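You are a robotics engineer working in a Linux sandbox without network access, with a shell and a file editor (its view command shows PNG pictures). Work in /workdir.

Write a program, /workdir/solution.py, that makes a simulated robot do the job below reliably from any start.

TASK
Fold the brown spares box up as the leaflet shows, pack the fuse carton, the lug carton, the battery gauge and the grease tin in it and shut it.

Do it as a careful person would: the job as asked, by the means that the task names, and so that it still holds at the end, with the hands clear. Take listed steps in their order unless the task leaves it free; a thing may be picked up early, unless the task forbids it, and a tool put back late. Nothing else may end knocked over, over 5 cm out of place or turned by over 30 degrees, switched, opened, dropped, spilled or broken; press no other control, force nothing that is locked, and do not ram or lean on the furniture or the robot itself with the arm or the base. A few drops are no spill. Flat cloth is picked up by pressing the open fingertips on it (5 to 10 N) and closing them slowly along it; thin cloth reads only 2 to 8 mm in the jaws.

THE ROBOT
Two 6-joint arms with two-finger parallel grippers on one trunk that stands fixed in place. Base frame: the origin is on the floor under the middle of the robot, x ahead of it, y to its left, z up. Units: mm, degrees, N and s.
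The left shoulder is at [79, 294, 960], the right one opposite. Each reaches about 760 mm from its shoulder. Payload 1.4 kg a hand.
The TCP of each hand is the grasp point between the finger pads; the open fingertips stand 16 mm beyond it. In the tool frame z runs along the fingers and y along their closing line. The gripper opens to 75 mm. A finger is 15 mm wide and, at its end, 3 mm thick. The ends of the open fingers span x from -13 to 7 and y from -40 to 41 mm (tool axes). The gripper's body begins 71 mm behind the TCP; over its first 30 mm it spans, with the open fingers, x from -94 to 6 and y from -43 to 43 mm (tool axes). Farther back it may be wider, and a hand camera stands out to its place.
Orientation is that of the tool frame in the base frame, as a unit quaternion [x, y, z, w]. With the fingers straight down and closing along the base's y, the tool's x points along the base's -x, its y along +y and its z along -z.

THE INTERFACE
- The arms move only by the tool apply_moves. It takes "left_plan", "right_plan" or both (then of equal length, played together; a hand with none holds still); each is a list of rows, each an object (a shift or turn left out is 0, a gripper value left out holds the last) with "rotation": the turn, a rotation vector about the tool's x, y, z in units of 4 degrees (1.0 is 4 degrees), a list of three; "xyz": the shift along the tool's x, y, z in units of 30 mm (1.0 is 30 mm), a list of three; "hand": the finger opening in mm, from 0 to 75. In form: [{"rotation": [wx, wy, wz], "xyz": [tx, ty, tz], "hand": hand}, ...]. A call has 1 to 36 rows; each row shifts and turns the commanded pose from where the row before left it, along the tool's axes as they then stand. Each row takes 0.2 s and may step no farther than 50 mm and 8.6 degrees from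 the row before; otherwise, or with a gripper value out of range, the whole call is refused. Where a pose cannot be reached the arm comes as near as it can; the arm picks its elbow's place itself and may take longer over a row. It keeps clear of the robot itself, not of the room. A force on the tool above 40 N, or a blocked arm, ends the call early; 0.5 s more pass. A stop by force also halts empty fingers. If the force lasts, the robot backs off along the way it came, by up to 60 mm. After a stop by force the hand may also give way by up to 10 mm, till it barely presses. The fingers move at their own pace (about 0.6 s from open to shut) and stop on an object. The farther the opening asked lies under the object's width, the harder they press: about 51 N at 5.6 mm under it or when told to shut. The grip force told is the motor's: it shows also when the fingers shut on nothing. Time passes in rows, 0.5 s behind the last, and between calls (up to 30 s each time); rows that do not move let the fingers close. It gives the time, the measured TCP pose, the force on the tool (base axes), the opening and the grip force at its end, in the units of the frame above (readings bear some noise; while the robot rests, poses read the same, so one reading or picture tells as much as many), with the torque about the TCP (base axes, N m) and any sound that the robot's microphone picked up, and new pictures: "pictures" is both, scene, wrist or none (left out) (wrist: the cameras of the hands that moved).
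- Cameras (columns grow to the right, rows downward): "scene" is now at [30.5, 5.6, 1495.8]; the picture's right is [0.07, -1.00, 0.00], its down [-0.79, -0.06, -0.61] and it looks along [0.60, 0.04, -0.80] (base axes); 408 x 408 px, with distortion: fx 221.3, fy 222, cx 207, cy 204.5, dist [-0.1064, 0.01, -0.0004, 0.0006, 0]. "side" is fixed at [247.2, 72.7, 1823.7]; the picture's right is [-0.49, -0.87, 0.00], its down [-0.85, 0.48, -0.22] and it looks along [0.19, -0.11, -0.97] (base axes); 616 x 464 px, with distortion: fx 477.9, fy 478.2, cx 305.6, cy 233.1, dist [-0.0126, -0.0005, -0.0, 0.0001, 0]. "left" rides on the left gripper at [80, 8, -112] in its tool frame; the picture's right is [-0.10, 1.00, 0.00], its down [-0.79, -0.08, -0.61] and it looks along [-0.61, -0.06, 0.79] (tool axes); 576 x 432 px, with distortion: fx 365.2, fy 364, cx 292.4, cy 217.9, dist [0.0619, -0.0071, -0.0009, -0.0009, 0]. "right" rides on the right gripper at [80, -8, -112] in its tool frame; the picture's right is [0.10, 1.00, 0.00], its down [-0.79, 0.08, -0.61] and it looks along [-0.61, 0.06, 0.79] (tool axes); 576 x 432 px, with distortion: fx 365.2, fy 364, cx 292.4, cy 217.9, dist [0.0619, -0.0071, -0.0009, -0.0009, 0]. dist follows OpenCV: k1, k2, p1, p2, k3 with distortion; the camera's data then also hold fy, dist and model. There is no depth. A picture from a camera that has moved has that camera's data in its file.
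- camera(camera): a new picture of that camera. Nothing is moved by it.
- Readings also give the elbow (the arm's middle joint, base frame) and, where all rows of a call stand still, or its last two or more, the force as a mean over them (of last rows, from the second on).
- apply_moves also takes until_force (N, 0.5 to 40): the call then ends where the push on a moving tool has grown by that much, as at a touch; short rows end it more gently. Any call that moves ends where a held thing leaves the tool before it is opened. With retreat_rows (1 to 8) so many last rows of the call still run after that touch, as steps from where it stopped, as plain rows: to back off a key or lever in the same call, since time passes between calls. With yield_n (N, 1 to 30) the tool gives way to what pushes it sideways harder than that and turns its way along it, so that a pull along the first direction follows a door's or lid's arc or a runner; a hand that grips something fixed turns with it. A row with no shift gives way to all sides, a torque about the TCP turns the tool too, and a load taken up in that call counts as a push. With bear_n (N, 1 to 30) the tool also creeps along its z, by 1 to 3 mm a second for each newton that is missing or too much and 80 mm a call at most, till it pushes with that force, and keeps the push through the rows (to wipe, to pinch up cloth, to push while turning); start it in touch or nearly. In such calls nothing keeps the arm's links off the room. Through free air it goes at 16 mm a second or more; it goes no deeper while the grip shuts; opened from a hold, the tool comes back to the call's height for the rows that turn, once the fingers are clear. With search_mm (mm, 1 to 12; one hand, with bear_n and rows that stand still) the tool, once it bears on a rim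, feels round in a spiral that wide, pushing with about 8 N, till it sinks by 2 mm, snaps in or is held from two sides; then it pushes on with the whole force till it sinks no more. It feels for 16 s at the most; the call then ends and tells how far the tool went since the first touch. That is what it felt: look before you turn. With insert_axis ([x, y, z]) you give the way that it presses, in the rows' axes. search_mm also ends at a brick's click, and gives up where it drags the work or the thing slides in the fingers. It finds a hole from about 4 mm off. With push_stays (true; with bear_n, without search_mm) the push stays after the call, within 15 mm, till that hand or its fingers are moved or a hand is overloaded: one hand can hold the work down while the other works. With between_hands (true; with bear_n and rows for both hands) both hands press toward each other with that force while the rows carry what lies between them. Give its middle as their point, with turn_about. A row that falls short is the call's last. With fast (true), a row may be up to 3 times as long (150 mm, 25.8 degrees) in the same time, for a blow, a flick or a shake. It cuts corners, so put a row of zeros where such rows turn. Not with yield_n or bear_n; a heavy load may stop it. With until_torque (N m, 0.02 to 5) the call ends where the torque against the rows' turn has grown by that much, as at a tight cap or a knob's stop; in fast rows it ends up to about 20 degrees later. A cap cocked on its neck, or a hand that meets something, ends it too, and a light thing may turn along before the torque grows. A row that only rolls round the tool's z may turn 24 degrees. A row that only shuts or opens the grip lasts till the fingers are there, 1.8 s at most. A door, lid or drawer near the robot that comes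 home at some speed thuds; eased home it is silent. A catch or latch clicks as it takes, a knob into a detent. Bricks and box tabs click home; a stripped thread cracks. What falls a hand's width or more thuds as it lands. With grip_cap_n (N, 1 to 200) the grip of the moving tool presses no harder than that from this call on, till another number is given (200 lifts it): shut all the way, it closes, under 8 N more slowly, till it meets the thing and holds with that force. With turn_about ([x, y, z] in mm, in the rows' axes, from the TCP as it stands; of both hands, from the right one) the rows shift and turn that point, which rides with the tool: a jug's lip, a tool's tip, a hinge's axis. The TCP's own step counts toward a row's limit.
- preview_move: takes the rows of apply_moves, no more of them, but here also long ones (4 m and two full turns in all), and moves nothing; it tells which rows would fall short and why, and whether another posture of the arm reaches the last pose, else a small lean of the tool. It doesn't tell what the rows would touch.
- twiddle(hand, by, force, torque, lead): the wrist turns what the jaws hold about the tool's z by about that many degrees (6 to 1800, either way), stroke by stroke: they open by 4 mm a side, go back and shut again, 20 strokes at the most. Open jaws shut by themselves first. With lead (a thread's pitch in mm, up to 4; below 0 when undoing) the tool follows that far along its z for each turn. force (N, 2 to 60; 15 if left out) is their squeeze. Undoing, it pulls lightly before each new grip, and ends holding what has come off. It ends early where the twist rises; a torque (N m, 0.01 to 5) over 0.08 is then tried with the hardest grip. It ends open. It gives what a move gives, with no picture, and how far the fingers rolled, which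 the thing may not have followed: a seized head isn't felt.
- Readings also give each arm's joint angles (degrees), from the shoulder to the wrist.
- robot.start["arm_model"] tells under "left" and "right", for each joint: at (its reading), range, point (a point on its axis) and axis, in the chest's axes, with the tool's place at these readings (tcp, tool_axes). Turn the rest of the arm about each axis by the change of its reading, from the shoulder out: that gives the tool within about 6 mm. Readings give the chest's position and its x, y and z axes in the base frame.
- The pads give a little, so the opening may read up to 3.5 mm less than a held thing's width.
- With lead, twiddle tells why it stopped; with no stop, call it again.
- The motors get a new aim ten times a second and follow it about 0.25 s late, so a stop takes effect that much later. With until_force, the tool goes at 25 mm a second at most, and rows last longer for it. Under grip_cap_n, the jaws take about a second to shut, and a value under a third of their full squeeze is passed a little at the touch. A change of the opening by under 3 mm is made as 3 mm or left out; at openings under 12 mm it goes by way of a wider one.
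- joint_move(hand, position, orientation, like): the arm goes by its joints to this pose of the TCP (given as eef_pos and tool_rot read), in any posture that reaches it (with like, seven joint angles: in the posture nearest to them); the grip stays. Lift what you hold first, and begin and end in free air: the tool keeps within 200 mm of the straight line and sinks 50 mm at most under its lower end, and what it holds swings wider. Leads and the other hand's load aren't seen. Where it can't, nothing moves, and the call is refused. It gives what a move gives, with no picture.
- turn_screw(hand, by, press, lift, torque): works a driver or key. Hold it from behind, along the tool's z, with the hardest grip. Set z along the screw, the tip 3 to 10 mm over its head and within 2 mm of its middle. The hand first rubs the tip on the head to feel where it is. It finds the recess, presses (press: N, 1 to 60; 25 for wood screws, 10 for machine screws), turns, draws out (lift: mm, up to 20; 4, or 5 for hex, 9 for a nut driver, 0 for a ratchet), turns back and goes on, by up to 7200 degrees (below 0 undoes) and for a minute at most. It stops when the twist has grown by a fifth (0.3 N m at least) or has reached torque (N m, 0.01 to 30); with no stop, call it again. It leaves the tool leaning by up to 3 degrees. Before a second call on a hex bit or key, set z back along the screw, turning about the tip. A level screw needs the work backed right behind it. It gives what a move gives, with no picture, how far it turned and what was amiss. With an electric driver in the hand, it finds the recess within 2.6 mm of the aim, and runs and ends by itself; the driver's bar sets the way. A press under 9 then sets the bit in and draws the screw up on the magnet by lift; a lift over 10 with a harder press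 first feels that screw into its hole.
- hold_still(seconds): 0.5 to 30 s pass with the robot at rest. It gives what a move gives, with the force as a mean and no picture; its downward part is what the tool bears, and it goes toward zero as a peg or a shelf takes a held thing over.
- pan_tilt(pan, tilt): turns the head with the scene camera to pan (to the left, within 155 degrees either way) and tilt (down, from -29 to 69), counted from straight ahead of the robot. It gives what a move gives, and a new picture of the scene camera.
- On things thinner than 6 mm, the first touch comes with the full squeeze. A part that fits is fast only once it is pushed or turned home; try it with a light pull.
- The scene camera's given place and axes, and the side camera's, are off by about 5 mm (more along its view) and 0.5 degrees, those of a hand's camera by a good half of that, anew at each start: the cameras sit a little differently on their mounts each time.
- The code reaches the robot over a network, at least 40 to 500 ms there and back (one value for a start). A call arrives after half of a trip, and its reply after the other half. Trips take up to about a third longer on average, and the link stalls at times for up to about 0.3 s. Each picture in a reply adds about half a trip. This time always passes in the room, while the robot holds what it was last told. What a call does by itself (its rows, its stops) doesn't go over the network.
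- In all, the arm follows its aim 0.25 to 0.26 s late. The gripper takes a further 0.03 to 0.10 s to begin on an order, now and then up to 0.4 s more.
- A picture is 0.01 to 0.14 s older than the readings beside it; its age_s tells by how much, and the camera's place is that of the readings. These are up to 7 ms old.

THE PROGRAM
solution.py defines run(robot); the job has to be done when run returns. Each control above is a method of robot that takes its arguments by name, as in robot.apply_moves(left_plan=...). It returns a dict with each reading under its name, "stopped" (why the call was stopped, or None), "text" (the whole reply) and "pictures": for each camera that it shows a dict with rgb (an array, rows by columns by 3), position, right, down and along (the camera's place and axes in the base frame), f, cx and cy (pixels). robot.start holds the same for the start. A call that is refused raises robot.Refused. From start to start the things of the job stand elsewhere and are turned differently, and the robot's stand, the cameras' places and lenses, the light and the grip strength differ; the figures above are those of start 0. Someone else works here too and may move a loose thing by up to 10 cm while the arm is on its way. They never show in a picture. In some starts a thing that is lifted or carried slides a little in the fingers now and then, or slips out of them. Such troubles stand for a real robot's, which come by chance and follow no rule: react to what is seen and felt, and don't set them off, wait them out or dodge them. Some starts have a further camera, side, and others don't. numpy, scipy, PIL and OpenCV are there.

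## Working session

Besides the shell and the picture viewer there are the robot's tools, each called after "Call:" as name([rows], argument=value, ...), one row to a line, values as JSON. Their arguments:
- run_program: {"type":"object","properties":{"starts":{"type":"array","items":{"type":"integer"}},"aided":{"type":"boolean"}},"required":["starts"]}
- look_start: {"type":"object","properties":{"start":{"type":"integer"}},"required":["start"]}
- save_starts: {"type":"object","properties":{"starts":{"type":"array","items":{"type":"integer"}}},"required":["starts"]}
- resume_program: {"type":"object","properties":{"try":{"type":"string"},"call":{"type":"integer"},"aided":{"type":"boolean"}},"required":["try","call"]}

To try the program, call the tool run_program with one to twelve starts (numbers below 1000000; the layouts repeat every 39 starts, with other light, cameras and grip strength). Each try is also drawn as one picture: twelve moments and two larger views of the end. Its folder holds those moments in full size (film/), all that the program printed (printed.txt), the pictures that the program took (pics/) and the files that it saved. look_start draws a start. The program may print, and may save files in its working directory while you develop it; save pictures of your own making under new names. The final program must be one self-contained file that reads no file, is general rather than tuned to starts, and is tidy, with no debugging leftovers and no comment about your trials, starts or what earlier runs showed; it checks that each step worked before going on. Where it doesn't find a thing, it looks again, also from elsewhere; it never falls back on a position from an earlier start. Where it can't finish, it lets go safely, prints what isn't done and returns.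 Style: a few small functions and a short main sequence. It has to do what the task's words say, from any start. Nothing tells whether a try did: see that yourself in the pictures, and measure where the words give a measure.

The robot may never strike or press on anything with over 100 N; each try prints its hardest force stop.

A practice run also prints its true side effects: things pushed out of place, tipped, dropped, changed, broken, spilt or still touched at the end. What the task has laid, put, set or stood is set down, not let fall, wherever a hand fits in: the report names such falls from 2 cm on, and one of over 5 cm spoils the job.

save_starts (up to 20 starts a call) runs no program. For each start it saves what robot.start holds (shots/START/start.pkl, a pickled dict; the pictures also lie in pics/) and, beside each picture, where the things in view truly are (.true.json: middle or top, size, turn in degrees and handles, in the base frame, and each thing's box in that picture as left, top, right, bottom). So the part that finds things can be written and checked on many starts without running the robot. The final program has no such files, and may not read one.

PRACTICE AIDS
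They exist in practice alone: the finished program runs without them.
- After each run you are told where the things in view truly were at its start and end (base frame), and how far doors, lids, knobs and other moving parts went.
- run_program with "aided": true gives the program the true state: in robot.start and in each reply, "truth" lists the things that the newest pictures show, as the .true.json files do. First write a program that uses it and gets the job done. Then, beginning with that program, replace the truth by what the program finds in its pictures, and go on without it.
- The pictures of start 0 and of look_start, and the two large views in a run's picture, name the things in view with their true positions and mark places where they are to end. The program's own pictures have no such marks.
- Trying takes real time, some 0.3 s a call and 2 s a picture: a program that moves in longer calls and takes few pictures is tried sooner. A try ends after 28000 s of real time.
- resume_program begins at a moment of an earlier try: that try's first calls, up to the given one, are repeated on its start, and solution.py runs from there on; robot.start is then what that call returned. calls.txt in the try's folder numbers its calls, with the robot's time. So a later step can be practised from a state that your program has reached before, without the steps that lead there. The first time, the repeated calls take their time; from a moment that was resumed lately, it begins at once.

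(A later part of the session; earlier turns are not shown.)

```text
truly, at the start (base frame, mm): brown spares box middle [494.0, 141.0, 741.0], turned -180.0 degrees; fuse carton middle [321.0, 367.0, 749.0], turned -89.0 degrees; brown spares box inside top [494.0, 140.0, 743.0], turned -180.0 degrees; lug carton middle [345.0, 619.0, 750.0], turned 70.0 degrees; battery gauge middle [325.0, -111.0, 750.0], turned 32.0 degrees; grease tin middle [508.0, -265.0, 749.0], turned 54.0 degrees; brown spares box right front ear middle [373.0, 243.0, 741.0], turned to -0.0 degrees (shut 90.0, open 0.0); brown spares box right lid wing middle [385.0, -59.0, 741.0], turned to 0.0 degrees (shut 90.0, open 0.0); brown spares box right back ear middle [374.0, 40.0, 741.0], turned to 0.0 degrees (shut 90.0, open 0.0); brown spares box right side middle [373.0, 140.0, 741.0], turned to 0.0 degrees (shut 90.0, open 0.0); brown spares box wall top middle [493.0, 269.0, 741.0], turned to -0.0 degrees (shut 90.0, open 0.0); brown spares box inner wall middle [493.0, 296.0, 741.0], turned to 0.0 degrees (shut 90.0, open 0.0); brown spares box front wall middle [493.0, 242.0, 741.0], turned to -0.0 degrees (shut 90.0, open 0.0); brown spares box lid middle [496.0, -55.0, 741.0], turned to 0.0 degrees (shut 90.0, open 0.0); brown spares box back wall middle [495.0, 41.0, 741.0], turned to -0.0 degrees (shut 90.0, open 0.0); brown spares box lid flap middle [496.0, -146.0, 741.0], turned to 0.0 degrees (shut 90.0, open 0.0)
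truly, at the end (base frame, mm): brown spares box middle [494.0, 141.0, 741.0], turned -180.0 degrees; fuse carton middle [389.0, 478.0, 749.0], turned 0.0 degrees; brown spares box inside top [494.0, 140.0, 743.0], turned -180.0 degrees; lug carton middle [345.0, 619.0, 750.0], turned 70.0 degrees; battery gauge middle [426.0, 575.0, 750.0], turned -2.0 degrees; grease tin middle [508.0, -265.0, 749.0], turned 54.0 degrees; brown spares box right front ear middle [373.0, 243.0, 741.0], turned to -0.0 degrees (shut 90.0, open 0.0); brown spares box inner wall middle [493.0, 296.0, 741.0], turned to 0.0 degrees (shut 90.0, open 0.0); brown spares box wall top middle [493.0, 269.0, 741.0], turned to -0.0 degrees (shut 90.0, open 0.0); brown spares box front wall middle [493.0, 242.0, 741.0], turned to -0.0 degrees (shut 90.0, open 0.0); brown spares box right side middle [373.0, 140.0, 741.0], turned to 0.0 degrees (shut 90.0, open 0.0); brown spares box lid flap middle [496.0, -146.0, 741.0], turned to 0.0 degrees (shut 90.0, open 0.0); brown spares box left front ear middle [614.0, 245.0, 741.0], turned to -0.0 degrees (shut 90.0, open 0.0); brown spares box right lid wing middle [385.0, -59.0, 741.0], turned to 0.0 degrees (shut 90.0, open 0.0)
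truly, parts that move: brown spares box right front ear turns from 90 (shut) to 0 (open) degrees: -0 at the start, -0 to -0 on the way, -0 at the end; brown spares box right lid wing turns from 90 (shut) to 0 (open) degrees: 0 at the start, 0 to 0 on the way, 0 at the end; brown spares box right back ear turns from 90 (shut) to 0 (open) degrees: 0 at the start, 0 to 0 on the way, 0 at the end; brown spares box right side turns from 90 (shut) to 0 (open) degrees: 0 at the start, 0 to 0 on the way, 0 at the end; brown spares box wall top turns from 90 (shut) to 0 (open) degrees: -0 at the start, -0 to -0 on the way, -0 at the end; brown spares box inner wall turns from 90 (shut) to 0 (open) degrees: 0 at the start, 0 to 0 on the way, 0 at the end; brown spares box front wall turns from 90 (shut) to 0 (open) degrees: -0 at the start, -0 to -0 on the way, -0 at the end; brown spares box lid turns from 90 (shut) to 0 (open) degrees: 0 at the start, 0 to 0 on the way, 0 at the end

start 62: the program ran to its end; ended at 2022 s after 787 calls; force stops 0; side effects: none; picture: runs/092_start62/film.png
truly, at the start (base frame, mm): brown spares box middle [345.0, 222.0, 741.0], turned 149.0 degrees; fuse carton middle [254.0, 490.0, 749.0], turned 162.0 degrees; brown spares box inside top [344.0, 220.0, 743.0], turned 149.0 degrees; lug carton middle [398.0, 516.0, 750.0], turned 98.0 degrees; battery gauge middle [486.0, -304.0, 750.0], turned 90.0 degrees; grease tin middle [571.0, -219.0, 749.0], turned 50.0 degrees; brown spares box right side middle [242.0, 284.0, 741.0], turned to 0.0 degrees (shut 90.0, open 0.0); brown spares box right front ear middle [295.0, 372.0, 741.0], turned to -0.0 degrees (shut 90.0, open 0.0); brown spares box front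 wall middle [397.0, 308.0, 741.0], turned to -0.0 degrees (shut 90.0, open 0.0); brown spares box right back ear middle [190.0, 198.0, 741.0], turned to 0.0 degrees (shut 90.0, open 0.0); brown spares box wall top middle [411.0, 331.0, 741.0], turned to -0.0 degrees (shut 90.0, open 0.0); brown spares box back wall middle [293.0, 135.0, 741.0], turned to -0.0 degrees (shut 90.0, open 0.0); brown spares box inner wall middle [425.0, 354.0, 741.0], turned to -0.0 degrees (shut 90.0, open 0.0); brown spares box left side middle [448.0, 159.0, 741.0], turned to 0.0 degrees (shut 90.0, open 0.0); brown spares box right lid wing middle [148.0, 108.0, 741.0], turned to 0.0 degrees (shut 90.0, open 0.0); brown spares box left front ear middle [501.0, 247.0, 741.0], turned to -0.0 degrees (shut 90.0, open 0.0)
truly, at the end (base frame, mm): brown spares box middle [431.0, 74.0, 741.0], turned 169.0 degrees; brown spares box inside top [430.0, 72.0, 743.0], turned 169.0 degrees; brown spares box wall top middle [444.0, 146.0, 790.0], turned to 80.0 degrees (shut 90.0, open 0.0); brown spares box front wall middle [445.0, 150.0, 766.0], turned to 89.5 degrees (shut 90.0, open 0.0); brown spares box inner wall middle [444.0, 143.0, 767.0], turned to 99.0 degrees (shut 90.0, open 0.0); brown spares box right side middle [336.0, 92.0, 766.0], turned to 90.0 degrees (shut 90.0, open 0.0); brown spares box right lid wing middle [340.0, 86.0, 768.0], turned to 92.3 degrees (shut 90.0, open 0.0); brown spares box lid middle [429.0, 67.0, 786.0], turned to 95.0 degrees (shut 90.0, open 0.0)
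truly, parts that move: brown spares box right side turns from 90 (shut) to 0 (open) degrees: 0 at the start, 0 to 154.9 on the way, 90 at the end; brown spares box right front ear turns from 90 (shut) to 0 (open) degrees: -0 at the start, -52.5 to 154.2 on the way, 89.6 at the end; brown spares box front wall turns from 90 (shut) to 0 (open) degrees: -0 at the start, -1.2 to 90.7 on the way, 89.5 at the end; brown spares box right back ear turns from 90 (shut) to 0 (open) degrees: 0 at the start, -52.9 to 151.6 on the way, 90 at the end; brown spares box wall top turns from 90 (shut) to 0 (open) degrees: -0 at the start, -0 to 98.4 on the way, 80 at the end; brown spares box back wall turns from 90 (shut) to 0 (open) degrees: -0 at the start, -1.3 to 90.5 on the way, 87.5 at the end; brown spares box inner wall turns from 90 (shut) to 0 (open) degrees: -0 at the start, -1.3 to 119.4 on the way, 99 at the end; brown spares box left side turns from 90 (shut) to 0 (open) degrees: 0 at the start, 0 to 155.5 on the way, 90.3 at the end

start 63: the program ran to its end; ended at 1952 s after 715 calls; force stops 0; side effects: none; picture: runs/092_start63/film.png
truly, at the start (base frame, mm): brown spares box middle [506.0, 231.0, 741.0], turned 175.0 degrees; fuse carton middle [415.0, 484.0, 749.0], turned 38.0 degrees; brown spares box inside top [506.0, 230.0, 743.0], turned 175.0 degrees; lug carton middle [534.0, 491.0, 750.0], turned -22.0 degrees; battery gauge middle [454.0, -149.0, 750.0], turned -156.0 degrees; grease tin middle [498.0, -251.0, 749.0], turned 164.0 degrees; brown spares box right front ear middle [395.0, 343.0, 741.0], turned to -0.0 degrees (shut 90.0, open 0.0); brown spares box right side middle [386.0, 241.0, 741.0], turned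 to 0.0 degrees (shut 90.0, open 0.0); brown spares box front wall middle [514.0, 332.0, 741.0], turned to -0.0 degrees (shut 90.0, open 0.0); brown spares box wall top middle [517.0, 359.0, 741.0], turned to -0.0 degrees (shut 90.0, open 0.0); brown spares box inner wall middle [519.0, 386.0, 741.0], turned to 0.0 degrees (shut 90.0, open 0.0); brown spares box right back ear middle [378.0, 141.0, 741.0], turned to 0.0 degrees (shut 90.0, open 0.0); brown spares box back wall middle [498.0, 131.0, 741.0], turned to -0.0 degrees (shut 90.0, open 0.0); brown spares box right lid wing middle [380.0, 42.0, 741.0], turned to 0.0 degrees (shut 90.0, open 0.0); brown spares box left front ear middle [635.0, 324.0, 741.0], turned to -0.0 degrees (shut 90.0, open 0.0); brown spares box left side middle [627.0, 222.0, 741.0], turned to 0.0 degrees (shut 90.0, open 0.0)
truly, at the end (base frame, mm): brown spares box middle [598.0, 34.0, 741.0], turned 60.0 degrees; fuse carton middle [415.0, 484.0, 749.0], turned 38.0 degrees; brown spares box inside top [596.0, 35.0, 743.0], turned 60.0 degrees; lug carton middle [534.0, 491.0, 750.0], turned -22.0 degrees; battery gauge middle [395.0, -348.0, 750.0], turned 180.0 degrees; grease tin middle [493.0, -347.0, 749.0], turned 105.0 degrees; brown spares box left lid wing middle [379.0, 53.0, 760.0], turned to 91.0 degrees (shut 90.0, open 0.0); brown spares box lid flap middle [353.0, 173.0, 756.0], turned to 47.0 degrees (shut 90.0, open 0.0); brown spares box lid middle [427.0, 131.0, 741.0], turned to -0.0 degrees (shut 90.0, open 0.0); brown spares box right lid wing middle [469.0, 211.0, 760.0], turned to 94.1 degrees (shut 90.0, open 0.0); brown spares box left back ear middle [498.0, 11.0, 765.0], turned to 85.0 degrees (shut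 90.0, open 0.0); brown spares box back wall middle [510.0, 84.0, 741.0], turned to 0.0 degrees (shut 90.0, open 0.0); brown spares box right back ear middle [561.0, 138.0, 766.0], turned to 68.3 degrees (shut 90.0, open 0.0); brown spares box left side middle [550.0, -50.0, 766.0], turned to 90.5 degrees (shut 90.0, open 0.0); brown spares box right side middle [646.0, 118.0, 766.0], turned to 88.7 degrees (shut 90.0, open 0.0); brown spares box wall top middle [662.0, -2.0, 790.0], turned to 80.1 degrees (shut 90.0, open 0.0)
truly, parts that move: brown spares box right front ear turns from 90 (shut) to 0 (open) degrees: -0 at the start, -49.5 to 154.7 on the way, 89.6 at the end; brown spares box right side turns from 90 (shut) to 0 (open) degrees: 0 at the start, 0 to 154 on the way, 88.7 at the end; brown spares box front wall turns from 90 (shut) to 0 (open) degrees: -0 at the start, -0.3 to 90.6 on the way, 89.5 at the end; brown spares box wall top turns from 90 (shut) to 0 (open) degrees: -0 at the start, -0 to 98.3 on the way, 80.1 at the end; brown spares box inner wall turns from 90 (shut) to 0 (open) degrees: 0 at the start, -1.2 to 116.8 on the way, 99 at the end; brown spares box right back ear turns from 90 (shut) to 0 (open) degrees: 0 at the start, -50 to 154 on the way, 68.3 at the end; brown spares box back wall turns from 90 (shut) to 0 (open) degrees: -0 at the start, -3.2 to 8.4 on the way, 0 at the end; brown spares box right lid wing turns from 90 (shut) to 0 (open) degrees: 0 at the start, 0 to 157.9 on the way, 94.1 at the end

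start 64: the program ran to its end; ended at 2107 s after 837 calls; force stops 0; side effects: none; picture: runs/092_start64/film.png
truly, at the start (base frame, mm): brown spares box middle [554.0, 115.0, 741.0], turned 160.0 degrees; fuse carton middle [435.0, 382.0, 749.0], turned 105.0 degrees; brown spares box inside top [554.0, 114.0, 743.0], turned 160.0 degrees; lug carton middle [561.0, 446.0, 750.0], turned -48.0 degrees; battery gauge middle [424.0, -261.0, 750.0], turned 106.0 degrees; grease tin middle [545.0, -389.0, 749.0], turned 54.0 degrees; brown spares box right lid wing middle [382.0, -33.0, 741.0], turned to 0.0 degrees (shut 90.0, open 0.0); brown spares box lid flap middle [455.0, -154.0, 741.0], turned to 0.0 degrees (shut 90.0, open 0.0); brown spares box lid middle [486.0, -69.0, 741.0], turned to 0.0 degrees (shut 90.0, open 0.0); brown spares box right back ear middle [407.0, 63.0, 741.0], turned to 0.0 degrees (shut 90.0, open 0.0); brown spares box back wall middle [519.0, 21.0, 741.0], turned to -0.0 degrees (shut 90.0, open 0.0); brown spares box left lid wing middle [589.0, -110.0, 741.0], turned to 0.0 degrees (shut 90.0, open 0.0); brown spares box right side middle [441.0, 157.0, 741.0], turned to 0.0 degrees (shut 90.0, open 0.0); brown spares box left back ear middle [633.0, -20.0, 741.0], turned to 0.0 degrees (shut 90.0, open 0.0); brown spares box right front ear middle [477.0, 253.0, 741.0], turned to -0.0 degrees (shut 90.0, open 0.0); brown spares box left side middle [668.0, 73.0, 741.0], turned to 0.0 degrees (shut 90.0, open 0.0)
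truly, at the end (base frame, mm): brown spares box middle [422.0, -29.0, 741.0], turned 168.0 degrees; brown spares box inside top [421.0, -31.0, 743.0], turned 168.0 degrees; brown spares box back wall middle [406.0, -106.0, 766.0], turned to 87.5 degrees (shut 90.0, open 0.0); brown spares box wall top middle [436.0, 43.0, 790.0], turned to 79.6 degrees (shut 90.0, open 0.0); brown spares box lid middle [420.0, -36.0, 786.0], turned to 95.0 degrees (shut 90.0, open 0.0); brown spares box front wall middle [437.0, 46.0, 766.0], turned to 89.5 degrees (shut 90.0, open 0.0); brown spares box inner wall middle [436.0, 39.0, 767.0], turned to 99.6 degrees (shut 90.0, open 0.0)
truly, parts that move: brown spares box right lid wing turns from 90 (shut) to 0 (open) degrees: 0 at the start, 0 to 157.1 on the way, 93 at the end; brown spares box lid flap turns from 90 (shut) to 0 (open) degrees: 0 at the start, 0 to 104.5 on the way, 84.4 at the end; brown spares box lid turns from 90 (shut) to 0 (open) degrees: 0 at the start, -0.5 to 95 on the way, 95 at the end; brown spares box right back ear turns from 90 (shut) to 0 (open) degrees: 0 at the start, -38.5 to 154.1 on the way, 90 at the end; brown spares box back wall turns from 90 (shut) to 0 (open) degrees: -0 at the start, -2.5 to 90.5 on the way, 87.5 at the end; brown spares box left lid wing turns from 90 (shut) to 0 (open) degrees: 0 at the start, 0 to 155.9 on the way, 91.8 at the end; brown spares box right side turns from 90 (shut) to 0 (open) degrees: 0 at the start, 0 to 149.2 on the way, 90.6 at the end; brown spares box left back ear turns from 90 (shut) to 0 (open) degrees: 0 at the start, -54.2 to 154.4 on the way, 90.1 at the end

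start 65: the program ran to its end; ended at 1797 s after 782 calls; force stops 0; side effects: none; picture: runs/092_start65/film.png
truly, at the start (base frame, mm): brown spares box middle [510.0, 138.0, 741.0], turned 154.0 degrees; fuse carton middle [542.0, 558.0, 749.0], turned -5.0 degrees; brown spares box inside top [509.0, 137.0, 743.0], turned 154.0 degrees; lug carton middle [569.0, 439.0, 750.0], turned 2.0 degrees; battery gauge middle [660.0, -157.0, 750.0], turned -119.0 degrees; grease tin middle [577.0, -249.0, 749.0], turned -95.0 degrees; brown spares box lid flap middle [383.0, -119.0, 741.0], turned to 0.0 degrees (shut 90.0, open 0.0); brown spares box right front ear middle [447.0, 283.0, 741.0], turned to -0.0 degrees (shut 90.0, open 0.0); brown spares box right side middle [402.0, 192.0, 741.0], turned to 0.0 degrees (shut 90.0, open 0.0); brown spares box left lid wing middle [521.0, -89.0, 741.0], turned to 0.0 degrees (shut 90.0, open 0.0); brown spares box lid middle [424.0, -38.0, 741.0], turned to 0.0 degrees (shut 90.0, open 0.0)
truly, at the end (base frame, mm): brown spares box middle [447.0, -3.0, 741.0], turned 166.0 degrees; brown spares box inside top [447.0, -4.0, 743.0], turned 166.0 degrees; brown spares box back wall middle [428.0, -78.0, 766.0], turned to 87.6 degrees (shut 90.0, open 0.0); brown spares box wall top middle [465.0, 69.0, 790.0], turned to 81.0 degrees (shut 90.0, open 0.0); brown spares box front wall middle [466.0, 72.0, 766.0], turned to 89.5 degrees (shut 90.0, open 0.0); brown spares box inner wall middle [464.0, 65.0, 767.0], turned to 99.1 degrees (shut 90.0, open 0.0)
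truly, parts that move: brown spares box lid flap turns from 90 (shut) to 0 (open) degrees: 0 at the start, 0 to 101.8 on the way, 83.4 at the end; brown spares box right front ear turns from 90 (shut) to 0 (open) degrees: -0 at the start, -53.2 to 154.1 on the way, 89.6 at the end; brown spares box right side turns from 90 (shut) to 0 (open) degrees: 0 at the start, 0 to 155.1 on the way, 89.8 at the end; brown spares box left lid wing turns from 90 (shut) to 0 (open) degrees: 0 at the start, 0 to 157.9 on the way, 92.8 at the end; brown spares box lid turns from 90 (shut) to 0 (open) degrees: 0 at the start, -0.3 to 95 on the way, 95 at the end; brown spares box inner wall turns from 90 (shut) to 0 (open) degrees: 0 at the start, -0.4 to 119.3 on the way, 99.1 at the end; brown spares box wall top turns from 90 (shut) to 0 (open) degrees: -0 at the start, -0 to 98.2 on the way, 81 at the end; brown spares box front wall turns from 90 (shut) to 0 (open) degrees: -0 at the start, -0.3 to 90.6 on the way, 89.5 at the end

start 66: the program ran to its end; ended at 1916 s after 839 calls; force stops 1, the hardest at 40 N; side effects: none; picture: runs/092_start66/film.png
truly, at the start (base frame, mm): brown spares box middle [505.0, 104.0, 741.0], turned -156.0 degrees; fuse carton middle [511.0, 330.0, 749.0], turned -168.0 degrees; brown spares box inside top [506.0, 102.0, 743.0], turned -156.0 degrees; lug carton middle [671.0, 309.0, 750.0], turned 66.0 degrees; battery gauge middle [400.0, -303.0, 750.0], turned -73.0 degrees; grease tin middle [517.0, -355.0, 749.0], turned 159.0 degrees; brown spares box right front ear middle [353.0, 149.0, 741.0], turned to -0.0 degrees (shut 90.0, open 0.0); brown spares box inner wall middle [442.0, 246.0, 741.0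], turned to 0.0 degrees (shut 90.0, open 0.0); brown spares box wall top middle [453.0, 221.0, 741.0], turned to -0.0 degrees (shut 90.0, open 0.0); brown spares box front wall middle [464.0, 196.0, 741.0], turned to -0.0 degrees (shut 90.0, open 0.0); brown spares box right side middle [395.0, 55.0, 741.0], turned to 0.0 degrees (shut 90.0, open 0.0); brown spares box right back ear middle [436.0, -37.0, 741.0], turned to 0.0 degrees (shut 90.0, open 0.0); brown spares box left front ear middle [574.0, 247.0, 741.0], turned to -0.0 degrees (shut 90.0, open 0.0); brown spares box right lid wing middle [485.0, -123.0, 741.0], turned to 0.0 degrees (shut 90.0, open 0.0); brown spares box left side middle [615.0, 153.0, 741.0], turned to 0.0 degrees (shut 90.0, open 0.0); brown spares box back wall middle [546.0, 12.0, 741.0], turned to -0.0 degrees (shut 90.0, open 0.0)
truly, at the end (base frame, mm): brown spares box inside top [438.0, 55.0, 743.0], turned 8.0 degrees; brown spares box back wall middle [427.0, 131.0, 766.0], turned to 87.6 degrees (shut 90.0, open 0.0); brown spares box lid middle [437.0, 61.0, 786.0], turned to 94.9 degrees (shut 90.0, open 0.0); brown spares box left lid wing middle [346.0, 46.0, 768.0], turned to 90.3 degrees (shut 90.0, open 0.0); brown spares box left side middle [343.0, 41.0, 766.0], turned to 90.4 degrees (shut 90.0, open 0.0)
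truly, parts that move: brown spares box right front ear turns from 90 (shut) to 0 (open) degrees: -0 at the start, -47.9 to 154.9 on the way, 89.6 at the end; brown spares box inner wall turns from 90 (shut) to 0 (open) degrees: 0 at the start, -1.4 to 118.6 on the way, 99.5 at the end; brown spares box wall top turns from 90 (shut) to 0 (open) degrees: -0 at the start, -0 to 98.1 on the way, 80.1 at the end; brown spares box front wall turns from 90 (shut) to 0 (open) degrees: -0 at the start, -0.3 to 90.6 on the way, 89.5 at the end; brown spares box right side turns from 90 (shut) to 0 (open) degrees: 0 at the start, 0 to 153.9 on the way, 89.7 at the end; brown spares box right back ear turns from 90 (shut) to 0 (open) degrees: 0 at the start, -48.3 to 154.3 on the way, 90.1 at the end; brown spares box left front ear turns from 90 (shut) to 0 (open) degrees: -0 at the start, -47.2 to 154.9 on the way, 89.6 at the end; brown spares box right lid wing turns from 90 (shut) to 0 (open) degrees: 0 at the start, 0 to 156.6 on the way, 91.8 at the end

start 67: the program ran to its end; ended at 1902 s after 833 calls; force stops 0; side effects: none; picture: runs/092_start67/film.png
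truly, at the start (base frame, mm): brown spares box middle [341.0, -16.0, 741.0], turned 166.0 degrees; fuse carton middle [239.0, 320.0, 749.0], turned -65.0 degrees; brown spares box inside top [341.0, -18.0, 743.0], turned 166.0 degrees; lug carton middle [510.0, 255.0, 750.0], turned 150.0 degrees; battery gauge middle [262.0, -405.0, 750.0], turned -130.0 degrees; grease tin middle [457.0, -391.0, 749.0], turned 173.0 degrees; brown spares box left lid wing middle [399.0, -237.0, 741.0], turned to 0.0 degrees (shut 90.0, open 0.0); brown spares box right front ear middle [250.0, 113.0, 741.0], turned to -0.0 degrees (shut 90.0, open 0.0); brown spares box wall top middle [373.0, 108.0, 741.0], turned to -0.0 degrees (shut 90.0, open 0.0); brown spares box inner wall middle [380.0, 134.0, 741.0], turned to -0.0 degrees (shut 90.0, open 0.0); brown spares box front wall middle [366.0, 81.0, 741.0], turned to -0.0 degrees (shut 90.0, open 0.0); brown spares box lid middle [293.0, -206.0, 741.0], turned to -0.0 degrees (shut 90.0, open 0.0); brown spares box left back ear middle [433.0, -143.0, 741.0], turned to 0.0 degrees (shut 90.0, open 0.0); brown spares box back wall middle [316.0, -114.0, 741.0], turned to -0.0 degrees (shut 90.0, open 0.0); brown spares box lid flap middle [270.0, -295.0, 741.0], turned to 0.0 degrees (shut 90.0, open 0.0); brown spares box right side middle [224.0, 14.0, 741.0], turned to 0.0 degrees (shut 90.0, open 0.0)
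truly, at the end (base frame, mm): brown spares box middle [328.0, 110.0, 741.0], turned -179.0 degrees; brown spares box inside top [328.0, 108.0, 743.0], turned -179.0 degrees; brown spares box wall top middle [326.0, 183.0, 790.0], turned to 82.0 degrees (shut 90.0, open 0.0); brown spares box front wall middle [326.0, 186.0, 766.0], turned to 89.5 degrees (shut 90.0, open 0.0); brown spares box inner wall middle [326.0, 180.0, 767.0], turned to 98.0 degrees (shut 90.0, open 0.0); brown spares box lid flap middle [326.0, 175.0, 763.0], turned to 83.6 degrees (shut 90.0, open 0.0); brown spares box lid middle [328.0, 102.0, 786.0], turned to 95.0 degrees (shut 90.0, open 0.0); brown spares box left side middle [424.0, 112.0, 766.0], turned to 90.4 degrees (shut 90.0, open 0.0); brown spares box left lid wing middle [419.0, 107.0, 768.0], turned to 92.3 degrees (shut 90.0, open 0.0); brown spares box right side middle [231.0, 107.0, 766.0], turned to 89.7 degrees (shut 90.0, open 0.0); brown spares box right lid wing middle [236.0, 103.0, 768.0], turned to 89.2 degrees (shut 90.0, open 0.0); brown spares box back wall middle [329.0, 32.0, 766.0], turned to 87.5 degrees (shut 90.0, open 0.0); brown spares box right back ear middle [260.0, 35.0, 766.0], turned to 89.7 degrees (shut 90.0, open 0.0)
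truly, parts that move: brown spares box left lid wing turns from 90 (shut) to 0 (open) degrees: 0 at the start, 0 to 157 on the way, 92.3 at the end; brown spares box right front ear turns from 90 (shut) to 0 (open) degrees: -0 at the start, -28.7 to 153.4 on the way, 89.7 at the end; brown spares box wall top turns from 90 (shut) to 0 (open) degrees: -0 at the start, -0.1 to 98.2 on the way, 82 at the end; brown spares box inner wall turns from 90 (shut) to 0 (open) degrees: -0 at the start, -1.2 to 120 on the way, 98 at the end; brown spares box front wall turns from 90 (shut) to 0 (open) degrees: -0 at the start, -1.1 to 90.6 on the way, 89.5 at the end; brown spares box lid turns from 90 (shut) to 0 (open) degrees: -0 at the start, -0.1 to 95 on the way, 95 at the end; brown spares box left back ear turns from 90 (shut) to 0 (open) degrees: 0 at the start, -53.7 to 157.8 on the way, 90 at the end; brown spares box back wall turns from 90 (shut) to 0 (open) degrees: -0 at the start, -2.3 to 90.6 on the way, 87.5 at the end

start 72: the program ran to its end; ended at 1886 s after 788 calls; force stops 0; side effects: none; picture: runs/092_start72/film.png
truly, at the start (base frame, mm): brown spares box middle [465.0, -25.0, 741.0], turned -174.0 degrees; fuse carton middle [378.0, 274.0, 749.0], turned -88.0 degrees; brown spares box inside top [465.0, -26.0, 743.0], turned -174.0 degrees; lug carton middle [563.0, 288.0, 750.0], turned 34.0 degrees; battery gauge middle [499.0, -423.0, 750.0], turned -146.0 degrees; grease tin middle [359.0, -382.0, 749.0], turned -58.0 degrees; brown spares box right lid wing middle [375.0, -234.0, 741.0], turned to 0.0 degrees (shut 90.0, open 0.0); brown spares box right front ear middle [335.0, 65.0, 741.0], turned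 to -0.0 degrees (shut 90.0, open 0.0); brown spares box right back ear middle [355.0, -136.0, 741.0], turned to 0.0 degrees (shut 90.0, open 0.0); brown spares box inner wall middle [450.0, 130.0, 741.0], turned to 0.0 degrees (shut 90.0, open 0.0); brown spares box lid middle [484.0, -220.0, 741.0], turned to 0.0 degrees (shut 90.0, open 0.0); brown spares box wall top middle [453.0, 103.0, 741.0], turned to -0.0 degrees (shut 90.0, open 0.0); brown spares box right side middle [345.0, -36.0, 741.0], turned to 0.0 degrees (shut 90.0, open 0.0); brown spares box front wall middle [455.0, 76.0, 741.0], turned to -0.0 degrees (shut 90.0, open 0.0); brown spares box back wall middle [475.0, -125.0, 741.0], turned to -0.0 degrees (shut 90.0, open 0.0); brown spares box lid flap middle [493.0, -311.0, 741.0], turned to 0.0 degrees (shut 90.0, open 0.0)
truly, at the end (base frame, mm): brown spares box middle [411.0, 22.0, 741.0], turned 178.0 degrees; brown spares box inside top [411.0, 20.0, 743.0], turned 178.0 degrees; brown spares box wall top middle [413.0, 96.0, 790.0], turned to 83.2 degrees (shut 90.0, open 0.0); brown spares box front wall middle [413.0, 99.0, 766.0], turned to 89.4 degrees (shut 90.0, open 0.0); brown spares box inner wall middle [413.0, 92.0, 767.0], turned to 95.9 degrees (shut 90.0, open 0.0); brown spares box back wall middle [409.0, -55.0, 766.0], turned to 87.5 degrees (shut 90.0, open 0.0)
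truly, parts that move: brown spares box right lid wing turns from 90 (shut) to 0 (open) degrees: 0 at the start, 0 to 156.5 on the way, 91.3 at the end; brown spares box right front ear turns from 90 (shut) to 0 (open) degrees: -0 at the start, -41.6 to 153.8 on the way, 89.6 at the end; brown spares box right back ear turns from 90 (shut) to 0 (open) degrees: 0 at the start, -42 to 153.6 on the way, 90 at the end; brown spares box inner wall turns from 90 (shut) to 0 (open) degrees: 0 at the start, -0.3 to 119.5 on the way, 95.9 at the end; brown spares box lid turns from 90 (shut) to 0 (open) degrees: 0 at the start, -0.6 to 95 on the way, 95 at the end; brown spares box wall top turns from 90 (shut) to 0 (open) degrees: -0 at the start, -0 to 98.2 on the way, 83.2 at the end; brown spares box right side turns from 90 (shut) to 0 (open) degrees: 0 at the start, 0 to 152.3 on the way, 90.5 at the end; brown spares box front wall turns from 90 (shut) to 0 (open) degrees: -0 at the start, -0.3 to 90.6 on the way, 89.4 at the end

start 74: the program ran to its end; ended at 2383 s after 928 calls; force stops 0; side effects: none; picture: runs/092_start74/film.png
truly, at the start (base frame, mm): brown spares box middle [506.0, 91.0, 741.0], turned -174.0 degrees; fuse carton middle [510.0, 393.0, 749.0], turned 126.0 degrees; brown spares box inside top [507.0, 89.0, 743.0], turned -174.0 degrees; lug carton middle [418.0, 312.0, 750.0], turned -87.0 degrees; battery gauge middle [521.0, -421.0, 750.0], turned 92.0 degrees; grease tin middle [720.0, -405.0, 749.0], turned -179.0 degrees; brown spares box right lid wing middle [416.0, -118.0, 741.0], turned to 0.0 degrees (shut 90.0, open 0.0); brown spares box right back ear middle [396.0, -21.0, 741.0], turned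 to 0.0 degrees (shut 90.0, open 0.0); brown spares box lid middle [526.0, -105.0, 741.0], turned to 0.0 degrees (shut 90.0, open 0.0); brown spares box right side middle [386.0, 79.0, 741.0], turned to 0.0 degrees (shut 90.0, open 0.0); brown spares box lid flap middle [535.0, -195.0, 741.0], turned to 0.0 degrees (shut 90.0, open 0.0); brown spares box back wall middle [516.0, -10.0, 741.0], turned to -0.0 degrees (shut 90.0, open 0.0); brown spares box right front ear middle [377.0, 181.0, 741.0], turned to -0.0 degrees (shut 90.0, open 0.0); brown spares box inner wall middle [491.0, 245.0, 741.0], turned to 0.0 degrees (shut 90.0, open 0.0); brown spares box left lid wing middle [636.0, -97.0, 741.0], turned to 0.0 degrees (shut 90.0, open 0.0); brown spares box wall top middle [494.0, 218.0, 741.0], turned to -0.0 degrees (shut 90.0, open 0.0)
truly, at the end (base frame, mm): brown spares box inside top [478.0, -10.0, 743.0], turned 177.0 degrees; brown spares box back wall middle [474.0, -86.0, 766.0], turned to 87.5 degrees (shut 90.0, open 0.0); brown spares box wall top middle [483.0, 65.0, 790.0], turned to 81.6 degrees (shut 90.0, open 0.0); brown spares box front wall middle [483.0, 69.0, 766.0], turned to 89.5 degrees (shut 90.0, open 0.0)
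truly, parts that move: brown spares box right lid wing turns from 90 (shut) to 0 (open) degrees: 0 at the start, 0 to 157 on the way, 91.2 at the end; brown spares box right back ear turns from 90 (shut) to 0 (open) degrees: 0 at the start, -50.5 to 154.1 on the way, 90.1 at the end; brown spares box lid turns from 90 (shut) to 0 (open) degrees: 0 at the start, -0.7 to 95.1 on the way, 95.1 at the end; brown spares box right side turns from 90 (shut) to 0 (open) degrees: 0 at the start, 0 to 154.2 on the way, 89.7 at the end; brown spares box lid flap turns from 90 (shut) to 0 (open) degrees: 0 at the start, 0 to 105.5 on the way, 84.6 at the end; brown spares box back wall turns from 90 (shut) to 0 (open) degrees: -0 at the start, -1.8 to 90.5 on the way, 87.5 at the end; brown spares box right front ear turns from 90 (shut) to 0 (open) degrees: -0 at the start, -50.1 to 153.3 on the way, 89.6 at the end; brown spares box inner wall turns from 90 (shut) to 0 (open) degrees: 0 at the start, -0.5 to 119.7 on the way, 97.5 at the end
```

```bash
cd /workdir; cat dev/q; for s in 58 60; do echo == $s; dev/q 092 $s 260 | grep -v '^  ' | tail -22; done
```

```text
#!/bin/bash
# q RUN START [width]
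/workdir/dev/p ${3:-170} $1_start$2 | grep -v '^ *File\|^ *\^\|^ *~\|^ *[a-z_]*(.*)$\|Traceback\|try: trial\|assert count\|^left 1\|^right 1' | sed 's/DO //; s/lifting the/P/; s/folding the/F/; s/again: a move was cut short: stopped in row [0-9]* ([a-z]* hand): the force[^[]*/AGAIN /; s/stopped in row/row/; s/\. / /g'
== 58
 459 90,84,97 in [13 17.] out [-6 23.] cmd [ 8 19.] lean-18 w16.1 g28 F [-3 -9 12.] tab [6 1.] z741 0
 461 90,84,97 in [13 16.] out [-6 23.] cmd [ 8 19.] lean-19 w17.1 g16 F [-3 -7 12.] tab [6 1.] z741 0
 463 90,82,97 in [11 7.] out [-25 21.] cmd [10 17.] lean-21 w35.3 g0 F [-0 2 -3.] tab [7 1.] z741 0
 465 90,82,97 in [11 70.] out [-27 71.] cmd [10 75.] lean-0 w35.3 g0 F [ 3 2 -1.] tab [7 1.] z741 0 [iw=97 wt=82 fw=90 rfe=90 lfe=90]
472 t1189 P right wing l [0 1] L3,1 w36>34 d-3>-3 [435,-4,8 rw=17] {rw=27}
486 t1217 P right wing l [15 1] L2,2 w36>34 d-1>-2 [rw=25] {e4,2,-0 rw=32}
500 t1242 P right wing l [-15 1] L3,2 w34>32 d0>0 [rw=29] {rw=34}
514 t1267 P left wing l [15 1] L1,0 w43>7 d10>4 [lw=13]
530 t1305 P left wing l [15 -1] L2,0 w38>28 d3>0 [lw=34]
544 t1332 P left wing l [ 0 -1] L2,-1 w12>5 d1>2 [lw=58]
558 t1359 P flap l [0 1] L2,1 w41>34 d2>1 [flap=20]
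572 t1383 P flap l [-15 1] L2,2 w35>28 d0>1 [433,-1,8 flap=39]
586 t1408 F right wing l [111 211 0 -1] L2,2 [444,5,8 rw=93]
601 t1464 SLIDE l -1 [ 312 -153 -37.] L3,1? s9/2 s9/1 s9/2 s9/2 s9/2 s9/2 s9/2 s9/2 s8/2 s7/2 [304,-158,-37 lbe=76 ls=91]
624 t1521 F left wing r [-111 211 15 -1] L0,1 [298,-155,-42 lw=88]
639 t1582 raising the lid l [ 0 287 30 -1] [45 -0 3.] L0,2 L1,1 [ls=89 bw=6 flap=46] {lid=20}
659 t1632 raising the back wall l [-25 1 15] [ 40 -22 3.] L1,1 L1,1? [300,-153,-43 rbe=91 lbe=79 bw=3 lid=24 flap=50] {rbe=86 lid=41}
676 t1677 raising the back wall l [-25 1 15] [ 40 -10 3.] L0,0 L0,0? [lbe=92 bw=6 lid=42] {rbe=86 lbe=76}
692 t1717 raising the back wall l [-25 1 15] [ 40 -22 3.] L0,0 L0,1 [lid=46] {rbe=86 lbe=76}
 if not advance(world, tasks):
 note(world, move) #DEV
AssertionError
== 60
 476 90,82,98 in [12 17.] out [-7 23.] cmd [ 9 19.] lean-18 w16.8 g18 F [-2 -7 13.] tab [6 1.] z741 0
 478 90,81,98 in [11 11.] out [-24 24.] cmd [11 17.] lean-20 w34.8 g0 F [ 1 1 -1.] tab [7 1.] z741 0
 480 90,81,98 in [12 72.] out [-26 72.] cmd [11 75.] lean-0 w34.8 g0 F [ 3 2 -2.] tab [7 1.] z741 0 [iw=98 wt=81 fw=90 rfe=90 lfe=90 rs=90 ls=91] {lbe=91}
486 t1238 P right wing l [0 1] L3,0 w39>6 d1>-2 [rw=3] {lbe=91}
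500 t1264 P right wing l [15 1] L2,1 w36>35 d-1>2 [431,78,16 rw=21] {lbe=91}
514 t1292 P right wing l [-15 1] L2,1 w35>31 d1>0 [rw=39] {lbe=91}
528 t1317 P left wing l [-15 -1] L2,0 w42>35 d3>-2 [lw=18] {lbe=91 lw=13}
542 t1344 P left wing l [ 0 -1] L1,0 w37>31 d-0>-1 [lw=36] {lbe=91 lw=33}
556 t1370 P left wing l [-15 -1] L2,0 w23>2 d3>1 [426,79,15 lw=61] {lbe=91}
570 t1394 P flap l [0 1] L1,1 w39>35 d-0>0 [flap=24] {lbe=91}
584 t1420 P flap l [-15 1] L1,0 w35>29 d-2>-2 [flap=40] {lbe=91 flap=35}
598 t1447 F right wing l [111 181 0 -1] L2,0 [422,85,15 rw=90] {lbe=91}
613 t1503 SLIDE l 1 [492 287 150.] L1,3 s16/2 s20/3 s20/3 s20/3 s21/3 s22/3 s21/4 s20/3 s19/3 s6/1 s16/3 s16/2 s15/2 s15/2 s12/2 s12/2 s11/2 s11/1 s10/1 [492,296,149] {e2,-3,1 lbe=91 rs=95}
644 t1576 F left wing r [-111 241 -15 1] L1,0 [464,307,153] {lbe=91 rs=95 lw=93}
659 t1637 SLIDE l 1 [394 182 199.] L0,-2 s4/1 s3/1 s5/1 s6/1 s7/1 s8/1 s8/1 s7/1 [395,182,-162 rbe=32 lw=92] {rbe=88 lbe=91}
679 t1693 raising the lid r [ 0 287 -45 1] [-45 0 3.] L2,1 L1,0 [] {rbe=88 lbe=91 rs=94 bw=14 lid=16 flap=53 rw=96}
701 t1754 raising the back wall r [ 25 -1 -15] [ 0 -10 3.] L1,0? L3,-1 [397,179,-161 lid=34 flap=46 rw=87] {rbe=88 lbe=91 rs=94 bw=7 flap=53 rw=95}
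718 t1796 raising the back wall r [ 0 -1 -15] [ 40 -10 3.] L1,0 L4,2 [rbe=36 lid=38 rw=85] {rbe=88 lbe=91 rs=94 rw=94}
734 t1838 raising the back wall r [ 0 -1 -15] [-40 -22 3.] L2,0 L5,2 [rbe=43 lbe=92 lid=42] {rbe=88 rs=94 lid=51}
 if not advance(world, tasks):
 note(world, move) #DEV
AssertionError
```

```bash
cd /workdir; for s in 61 63; do echo == $s; dev/q 092 $s 220 | grep -v '^  ' | tail -26; done
```

```text
== 61
 cal l 0.84 cal r 0.59 frame [-5.9 1.3 0.8] edge 274.0 [494,141,-180]
63 t148 ASIDE fuse carton [384 480 0.] look_at [-0 0 -4.] 740.0 1.00 v1 []
79 t188 ASIDE battery gauge [416 576 0.] look_at [ 1 -2 -3.] 740.0 0.93 v0 [] {views9} again: the battery gauge is nowhere to be seen [] {views9} again: the battery gauge is nowhere to be seen [] {views9} again: the 
 if not advance(world, tasks):
 world.survey()
 try: RealWorld.survey(s)
 raise Trouble('the %s is nowhere to be seen' % name)
<run_path>.Trouble: the battery gauge is nowhere to be seen
== 63
491 t1368 P right wing l [-15 1] L-2,2 w36>0 d-3>-5 [rw=10] {e-4,0,-0 rbe=90}
505 t1400 P right wing l [0 1] L-2,2 w38>34 d-1>-3 [rw=32] {e-4,-0,-1 rbe=90}
519 t1431 P flap l [0 1] L-3,1 w43>34 d5>2 [389,-43,4 flap=19] {e-4,0,-1 rbe=90}
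533 t1459 P flap l [-15 1] L-4,1 w36>26 d1>0 [flap=40] {rbe=90}
547 t1488 F right wing l [111 211 0 -1] L-2,1 [403,-38,4 rw=94] {rbe=90}
562 t1549 SLIDE l 1 [586 22 424.] L-1,3 s17/2 s19/2 s17/2 s16/3 s15/3 s14/2 s12/2 s11/1 s11/1 s10/1 s11/1 [597,20,64] {rbe=95 rs=96}
585 t1608 P left wing l [ 0 -1] L-2,0 w36>15 d-3>-5 [] {rbe=95 rs=96}
599 t1642 P left wing l [-15 -1] L-2,0 w36>14 d-3>-5 [] {rbe=95 rs=96}
613 t1675 P left wing l [-15 -1] L-3,0 w38>15 d-2>-5 [595,17,65] {rbe=95 rs=96}
627 t1708 P left wing l [ 0 -1] L-3,0 w34>6 d-4>-5 [] {rbe=95 rs=96 rw=99}
641 t1742 P left wing l [ 0 -1] L-2,0 w39>13 d-1>-5 [] {rbe=95 rs=96}
655 t1774 P left wing l [-15 -1] L-2,-1 w36>34 d-3>-2 [599,13,64 lw=2] {rbe=95 rs=96 lw=16}
669 t1809 P left wing l [ 0 -1] L-2,0 w34>28 d-2>-1 [lw=20] {rbe=95 rs=96 rw=99 lw=37}
683 t1842 F left wing l [-111 211 -15 1] L-2,1 [596,1,64 lw=40] {rbe=95 rs=96 rw=101 lw=88}
698 t1904 raising the lid r [ 0 287 45 -1] [45 30 3.] L-1,1 L1,2 !!708 right hand out of reach, : row 15 (row 15: the arm would meet the other arm; short by 7.0 mm and 2.0 degrees) again: a move was cut short: out o
 if not advance(world, tasks):
 task.do(world, arm, task.ways[k][1], hold)
 arm.go(*(self.raised(box, way, angle) for angle in np.linspace(6, 66, 11)), pace=10)
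 stop = send(plans, pace > 48)
 raise Trouble('a move was cut short: ' + ended)
<run_path>.Trouble: a move was cut short: out of reach
During handling of the above exception, another exception occurred:
 arm.go(*route(world, arm, goal, wide), pace=32 - .5 * wide)
 stop = send(plans, pace > 48)
 raise Trouble('a move was cut short: ' + ended)
<run_path>.Trouble: a move was cut short: out of reach
```

```bash
cd /workdir; cat dev/off.py dev/mm.py; grep -n -E 'SLIDE' runs/092_start*/printed.txt | grep -E '[lr][bf]e=[0-7][0-9][] ]' | sed 's/ s[0-9]*\/[0-9]*//g' | cut -c1-170; echo; grep -c SLIDE runs/092_start*/printed.txt | tr '\n' ' '; grep -n -E 'SLIDE' runs/087_start*/printed.txt | grep -E '[lr][bf]e=[0-7][0-9][] ]' | sed 's/ s[0-9]*\/[0-9]*//g' | cut -c1-170
```

```text
exec(open('/workdir/dev/o1.py').read().split("if __name__")[0])
import glob
def offline(ck,survey=None):
    w=restore(Rb({}),ck)
    for a in w.arms: a.step=a.home
    if survey:
        d=pickle.load(open(survey,'rb')); w.box=Box(*d['found'][0],d['found'][1])
    free(w); return w
def last_survey(run): return [f for f in sorted(glob.glob('/workdir/runs/%s/look_*.pkl'%run)) if pickle.load(open(f,'rb'))['kind']=='survey'][-1]
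import sys,glob,cv2,numpy as np,os
# mm.py run first last cams cols [scale]  : pictures whose call number lies in the range
a=sys.argv[1:]; run=glob.glob(f'/workdir/runs/{a[0]}')[0]; fs=sorted(glob.glob(f'{run}/pics/*.png'),key=lambda f:int(os.path.basename(f).split('_')[0]))
fs=[f for f in fs if int(a[1])<=int(os.path.basename(f).split('_')[0])<=int(a[2]) and any(c in os.path.basename(f) for c in a[3].split(','))]
cols=int(a[4]); sc=float(a[5]) if len(a)>5 else 1; ims=[]
for f in fs:
    im=cv2.imread(f)
    if len(a)>9 and ('scene' in f or 'side' in f): im=cv2.resize(im[int(a[6]):int(a[7]),int(a[8]):int(a[9])],None,fx=2.2,fy=2.2,interpolation=cv2.INTER_CUBIC)
    im=cv2.resize(im,None,fx=sc,fy=sc,interpolation=cv2.INTER_CUBIC if sc>1 else cv2.INTER_AREA); cv2.putText(im,os.path.basename(f)[:-4],(2,12),0,.45,(0,255,255),1); ims.append(im)
h=max(i.shape[0] for i in ims);w=max(i.shape[1] for i in ims)
ims=[cv2.copyMakeBorder(i,0,h-i.shape[0],0,w-i.shape[1],0) for i in ims]
while len(ims)%cols: ims.append(ims[0]*0)
cv2.imwrite('/tmp/m.png',np.vstack([np.hstack(ims[i:i+cols]) for i in range(0,len(ims),cols)])); print([os.path.basename(f) for f in fs])
runs/092_start58/printed.txt:45:601 t1464 SLIDE l -1 [ 312. -153.  -37.] L3,1? [304,-158,-37 lbe=76 ls=91]
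runs/092_start60/printed.txt:46:659 t1637 SLIDE l 1 [394. 182. 199.] L0,-2 [395,182,-162 rbe=32 lw=92] {rbe=88 lbe=91}
runs/092_start74/printed.txt:41:554 t1423 SLIDE l 1 [ 506.   26. -333.] L3,2 [504,29,28 rbe=60] {rbe=70}

runs/092_start57/printed.txt:4 runs/092_start58/printed.txt:5 runs/092_start60/printed.txt:6 runs/092_start61/printed.txt:0 runs/092_start62/printed.txt:6 runs/092_start63/printed.txt:5 runs/092_start64/printed.txt:5 runs/092_start65/printed.txt:4 runs/092_start66/printed.txt:5 runs/092_start67/printed.txt:5 runs/092_start72/printed.txt:6 runs/092_start74/printed.txt:11 runs/087_start47/printed.txt:41:516 t1284 SLIDE l -1 [ 301.  149. -142.] L2,-3 [302,144,-141 lbe=66] {iw=99 wt=81 lbe=89}
```

```bash
cd /workdir; ls runs/092_start60/pics | grep png | awk -F_ '$1>690 && $1<740' | tr '\n' ' '; sed -n 659,680p runs/092_start60/calls.txt | cut -c1-150
```

```text
691_right.png 702_scene.png 703_left.png 704_right.png 706_left.png 722_scene.png 723_left.png 724_right.png 727_left.png 731_right.png 659 1637.9 s camera
660 1664.7 s apply_moves
661 1664.8 s camera
662 1667.1 s apply_moves
663 1669.7 s apply_moves
664 1671.6 s apply_moves
665 1673.1 s apply_moves
666 1674.5 s apply_moves
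667 1676.0 s apply_moves
668 1677.5 s apply_moves
669 1678.9 s apply_moves
670 1680.4 s apply_moves
671 1681.9 s apply_moves
672 1683.3 s apply_moves
673 1684.6 s apply_moves
674 1685.9 s apply_moves
675 1687.7 s apply_moves
676 1692.8 s apply_moves
677 1693.0 s camera
678 1693.3 s camera
679 1693.5 s camera
680 1703.2 s apply_moves
```

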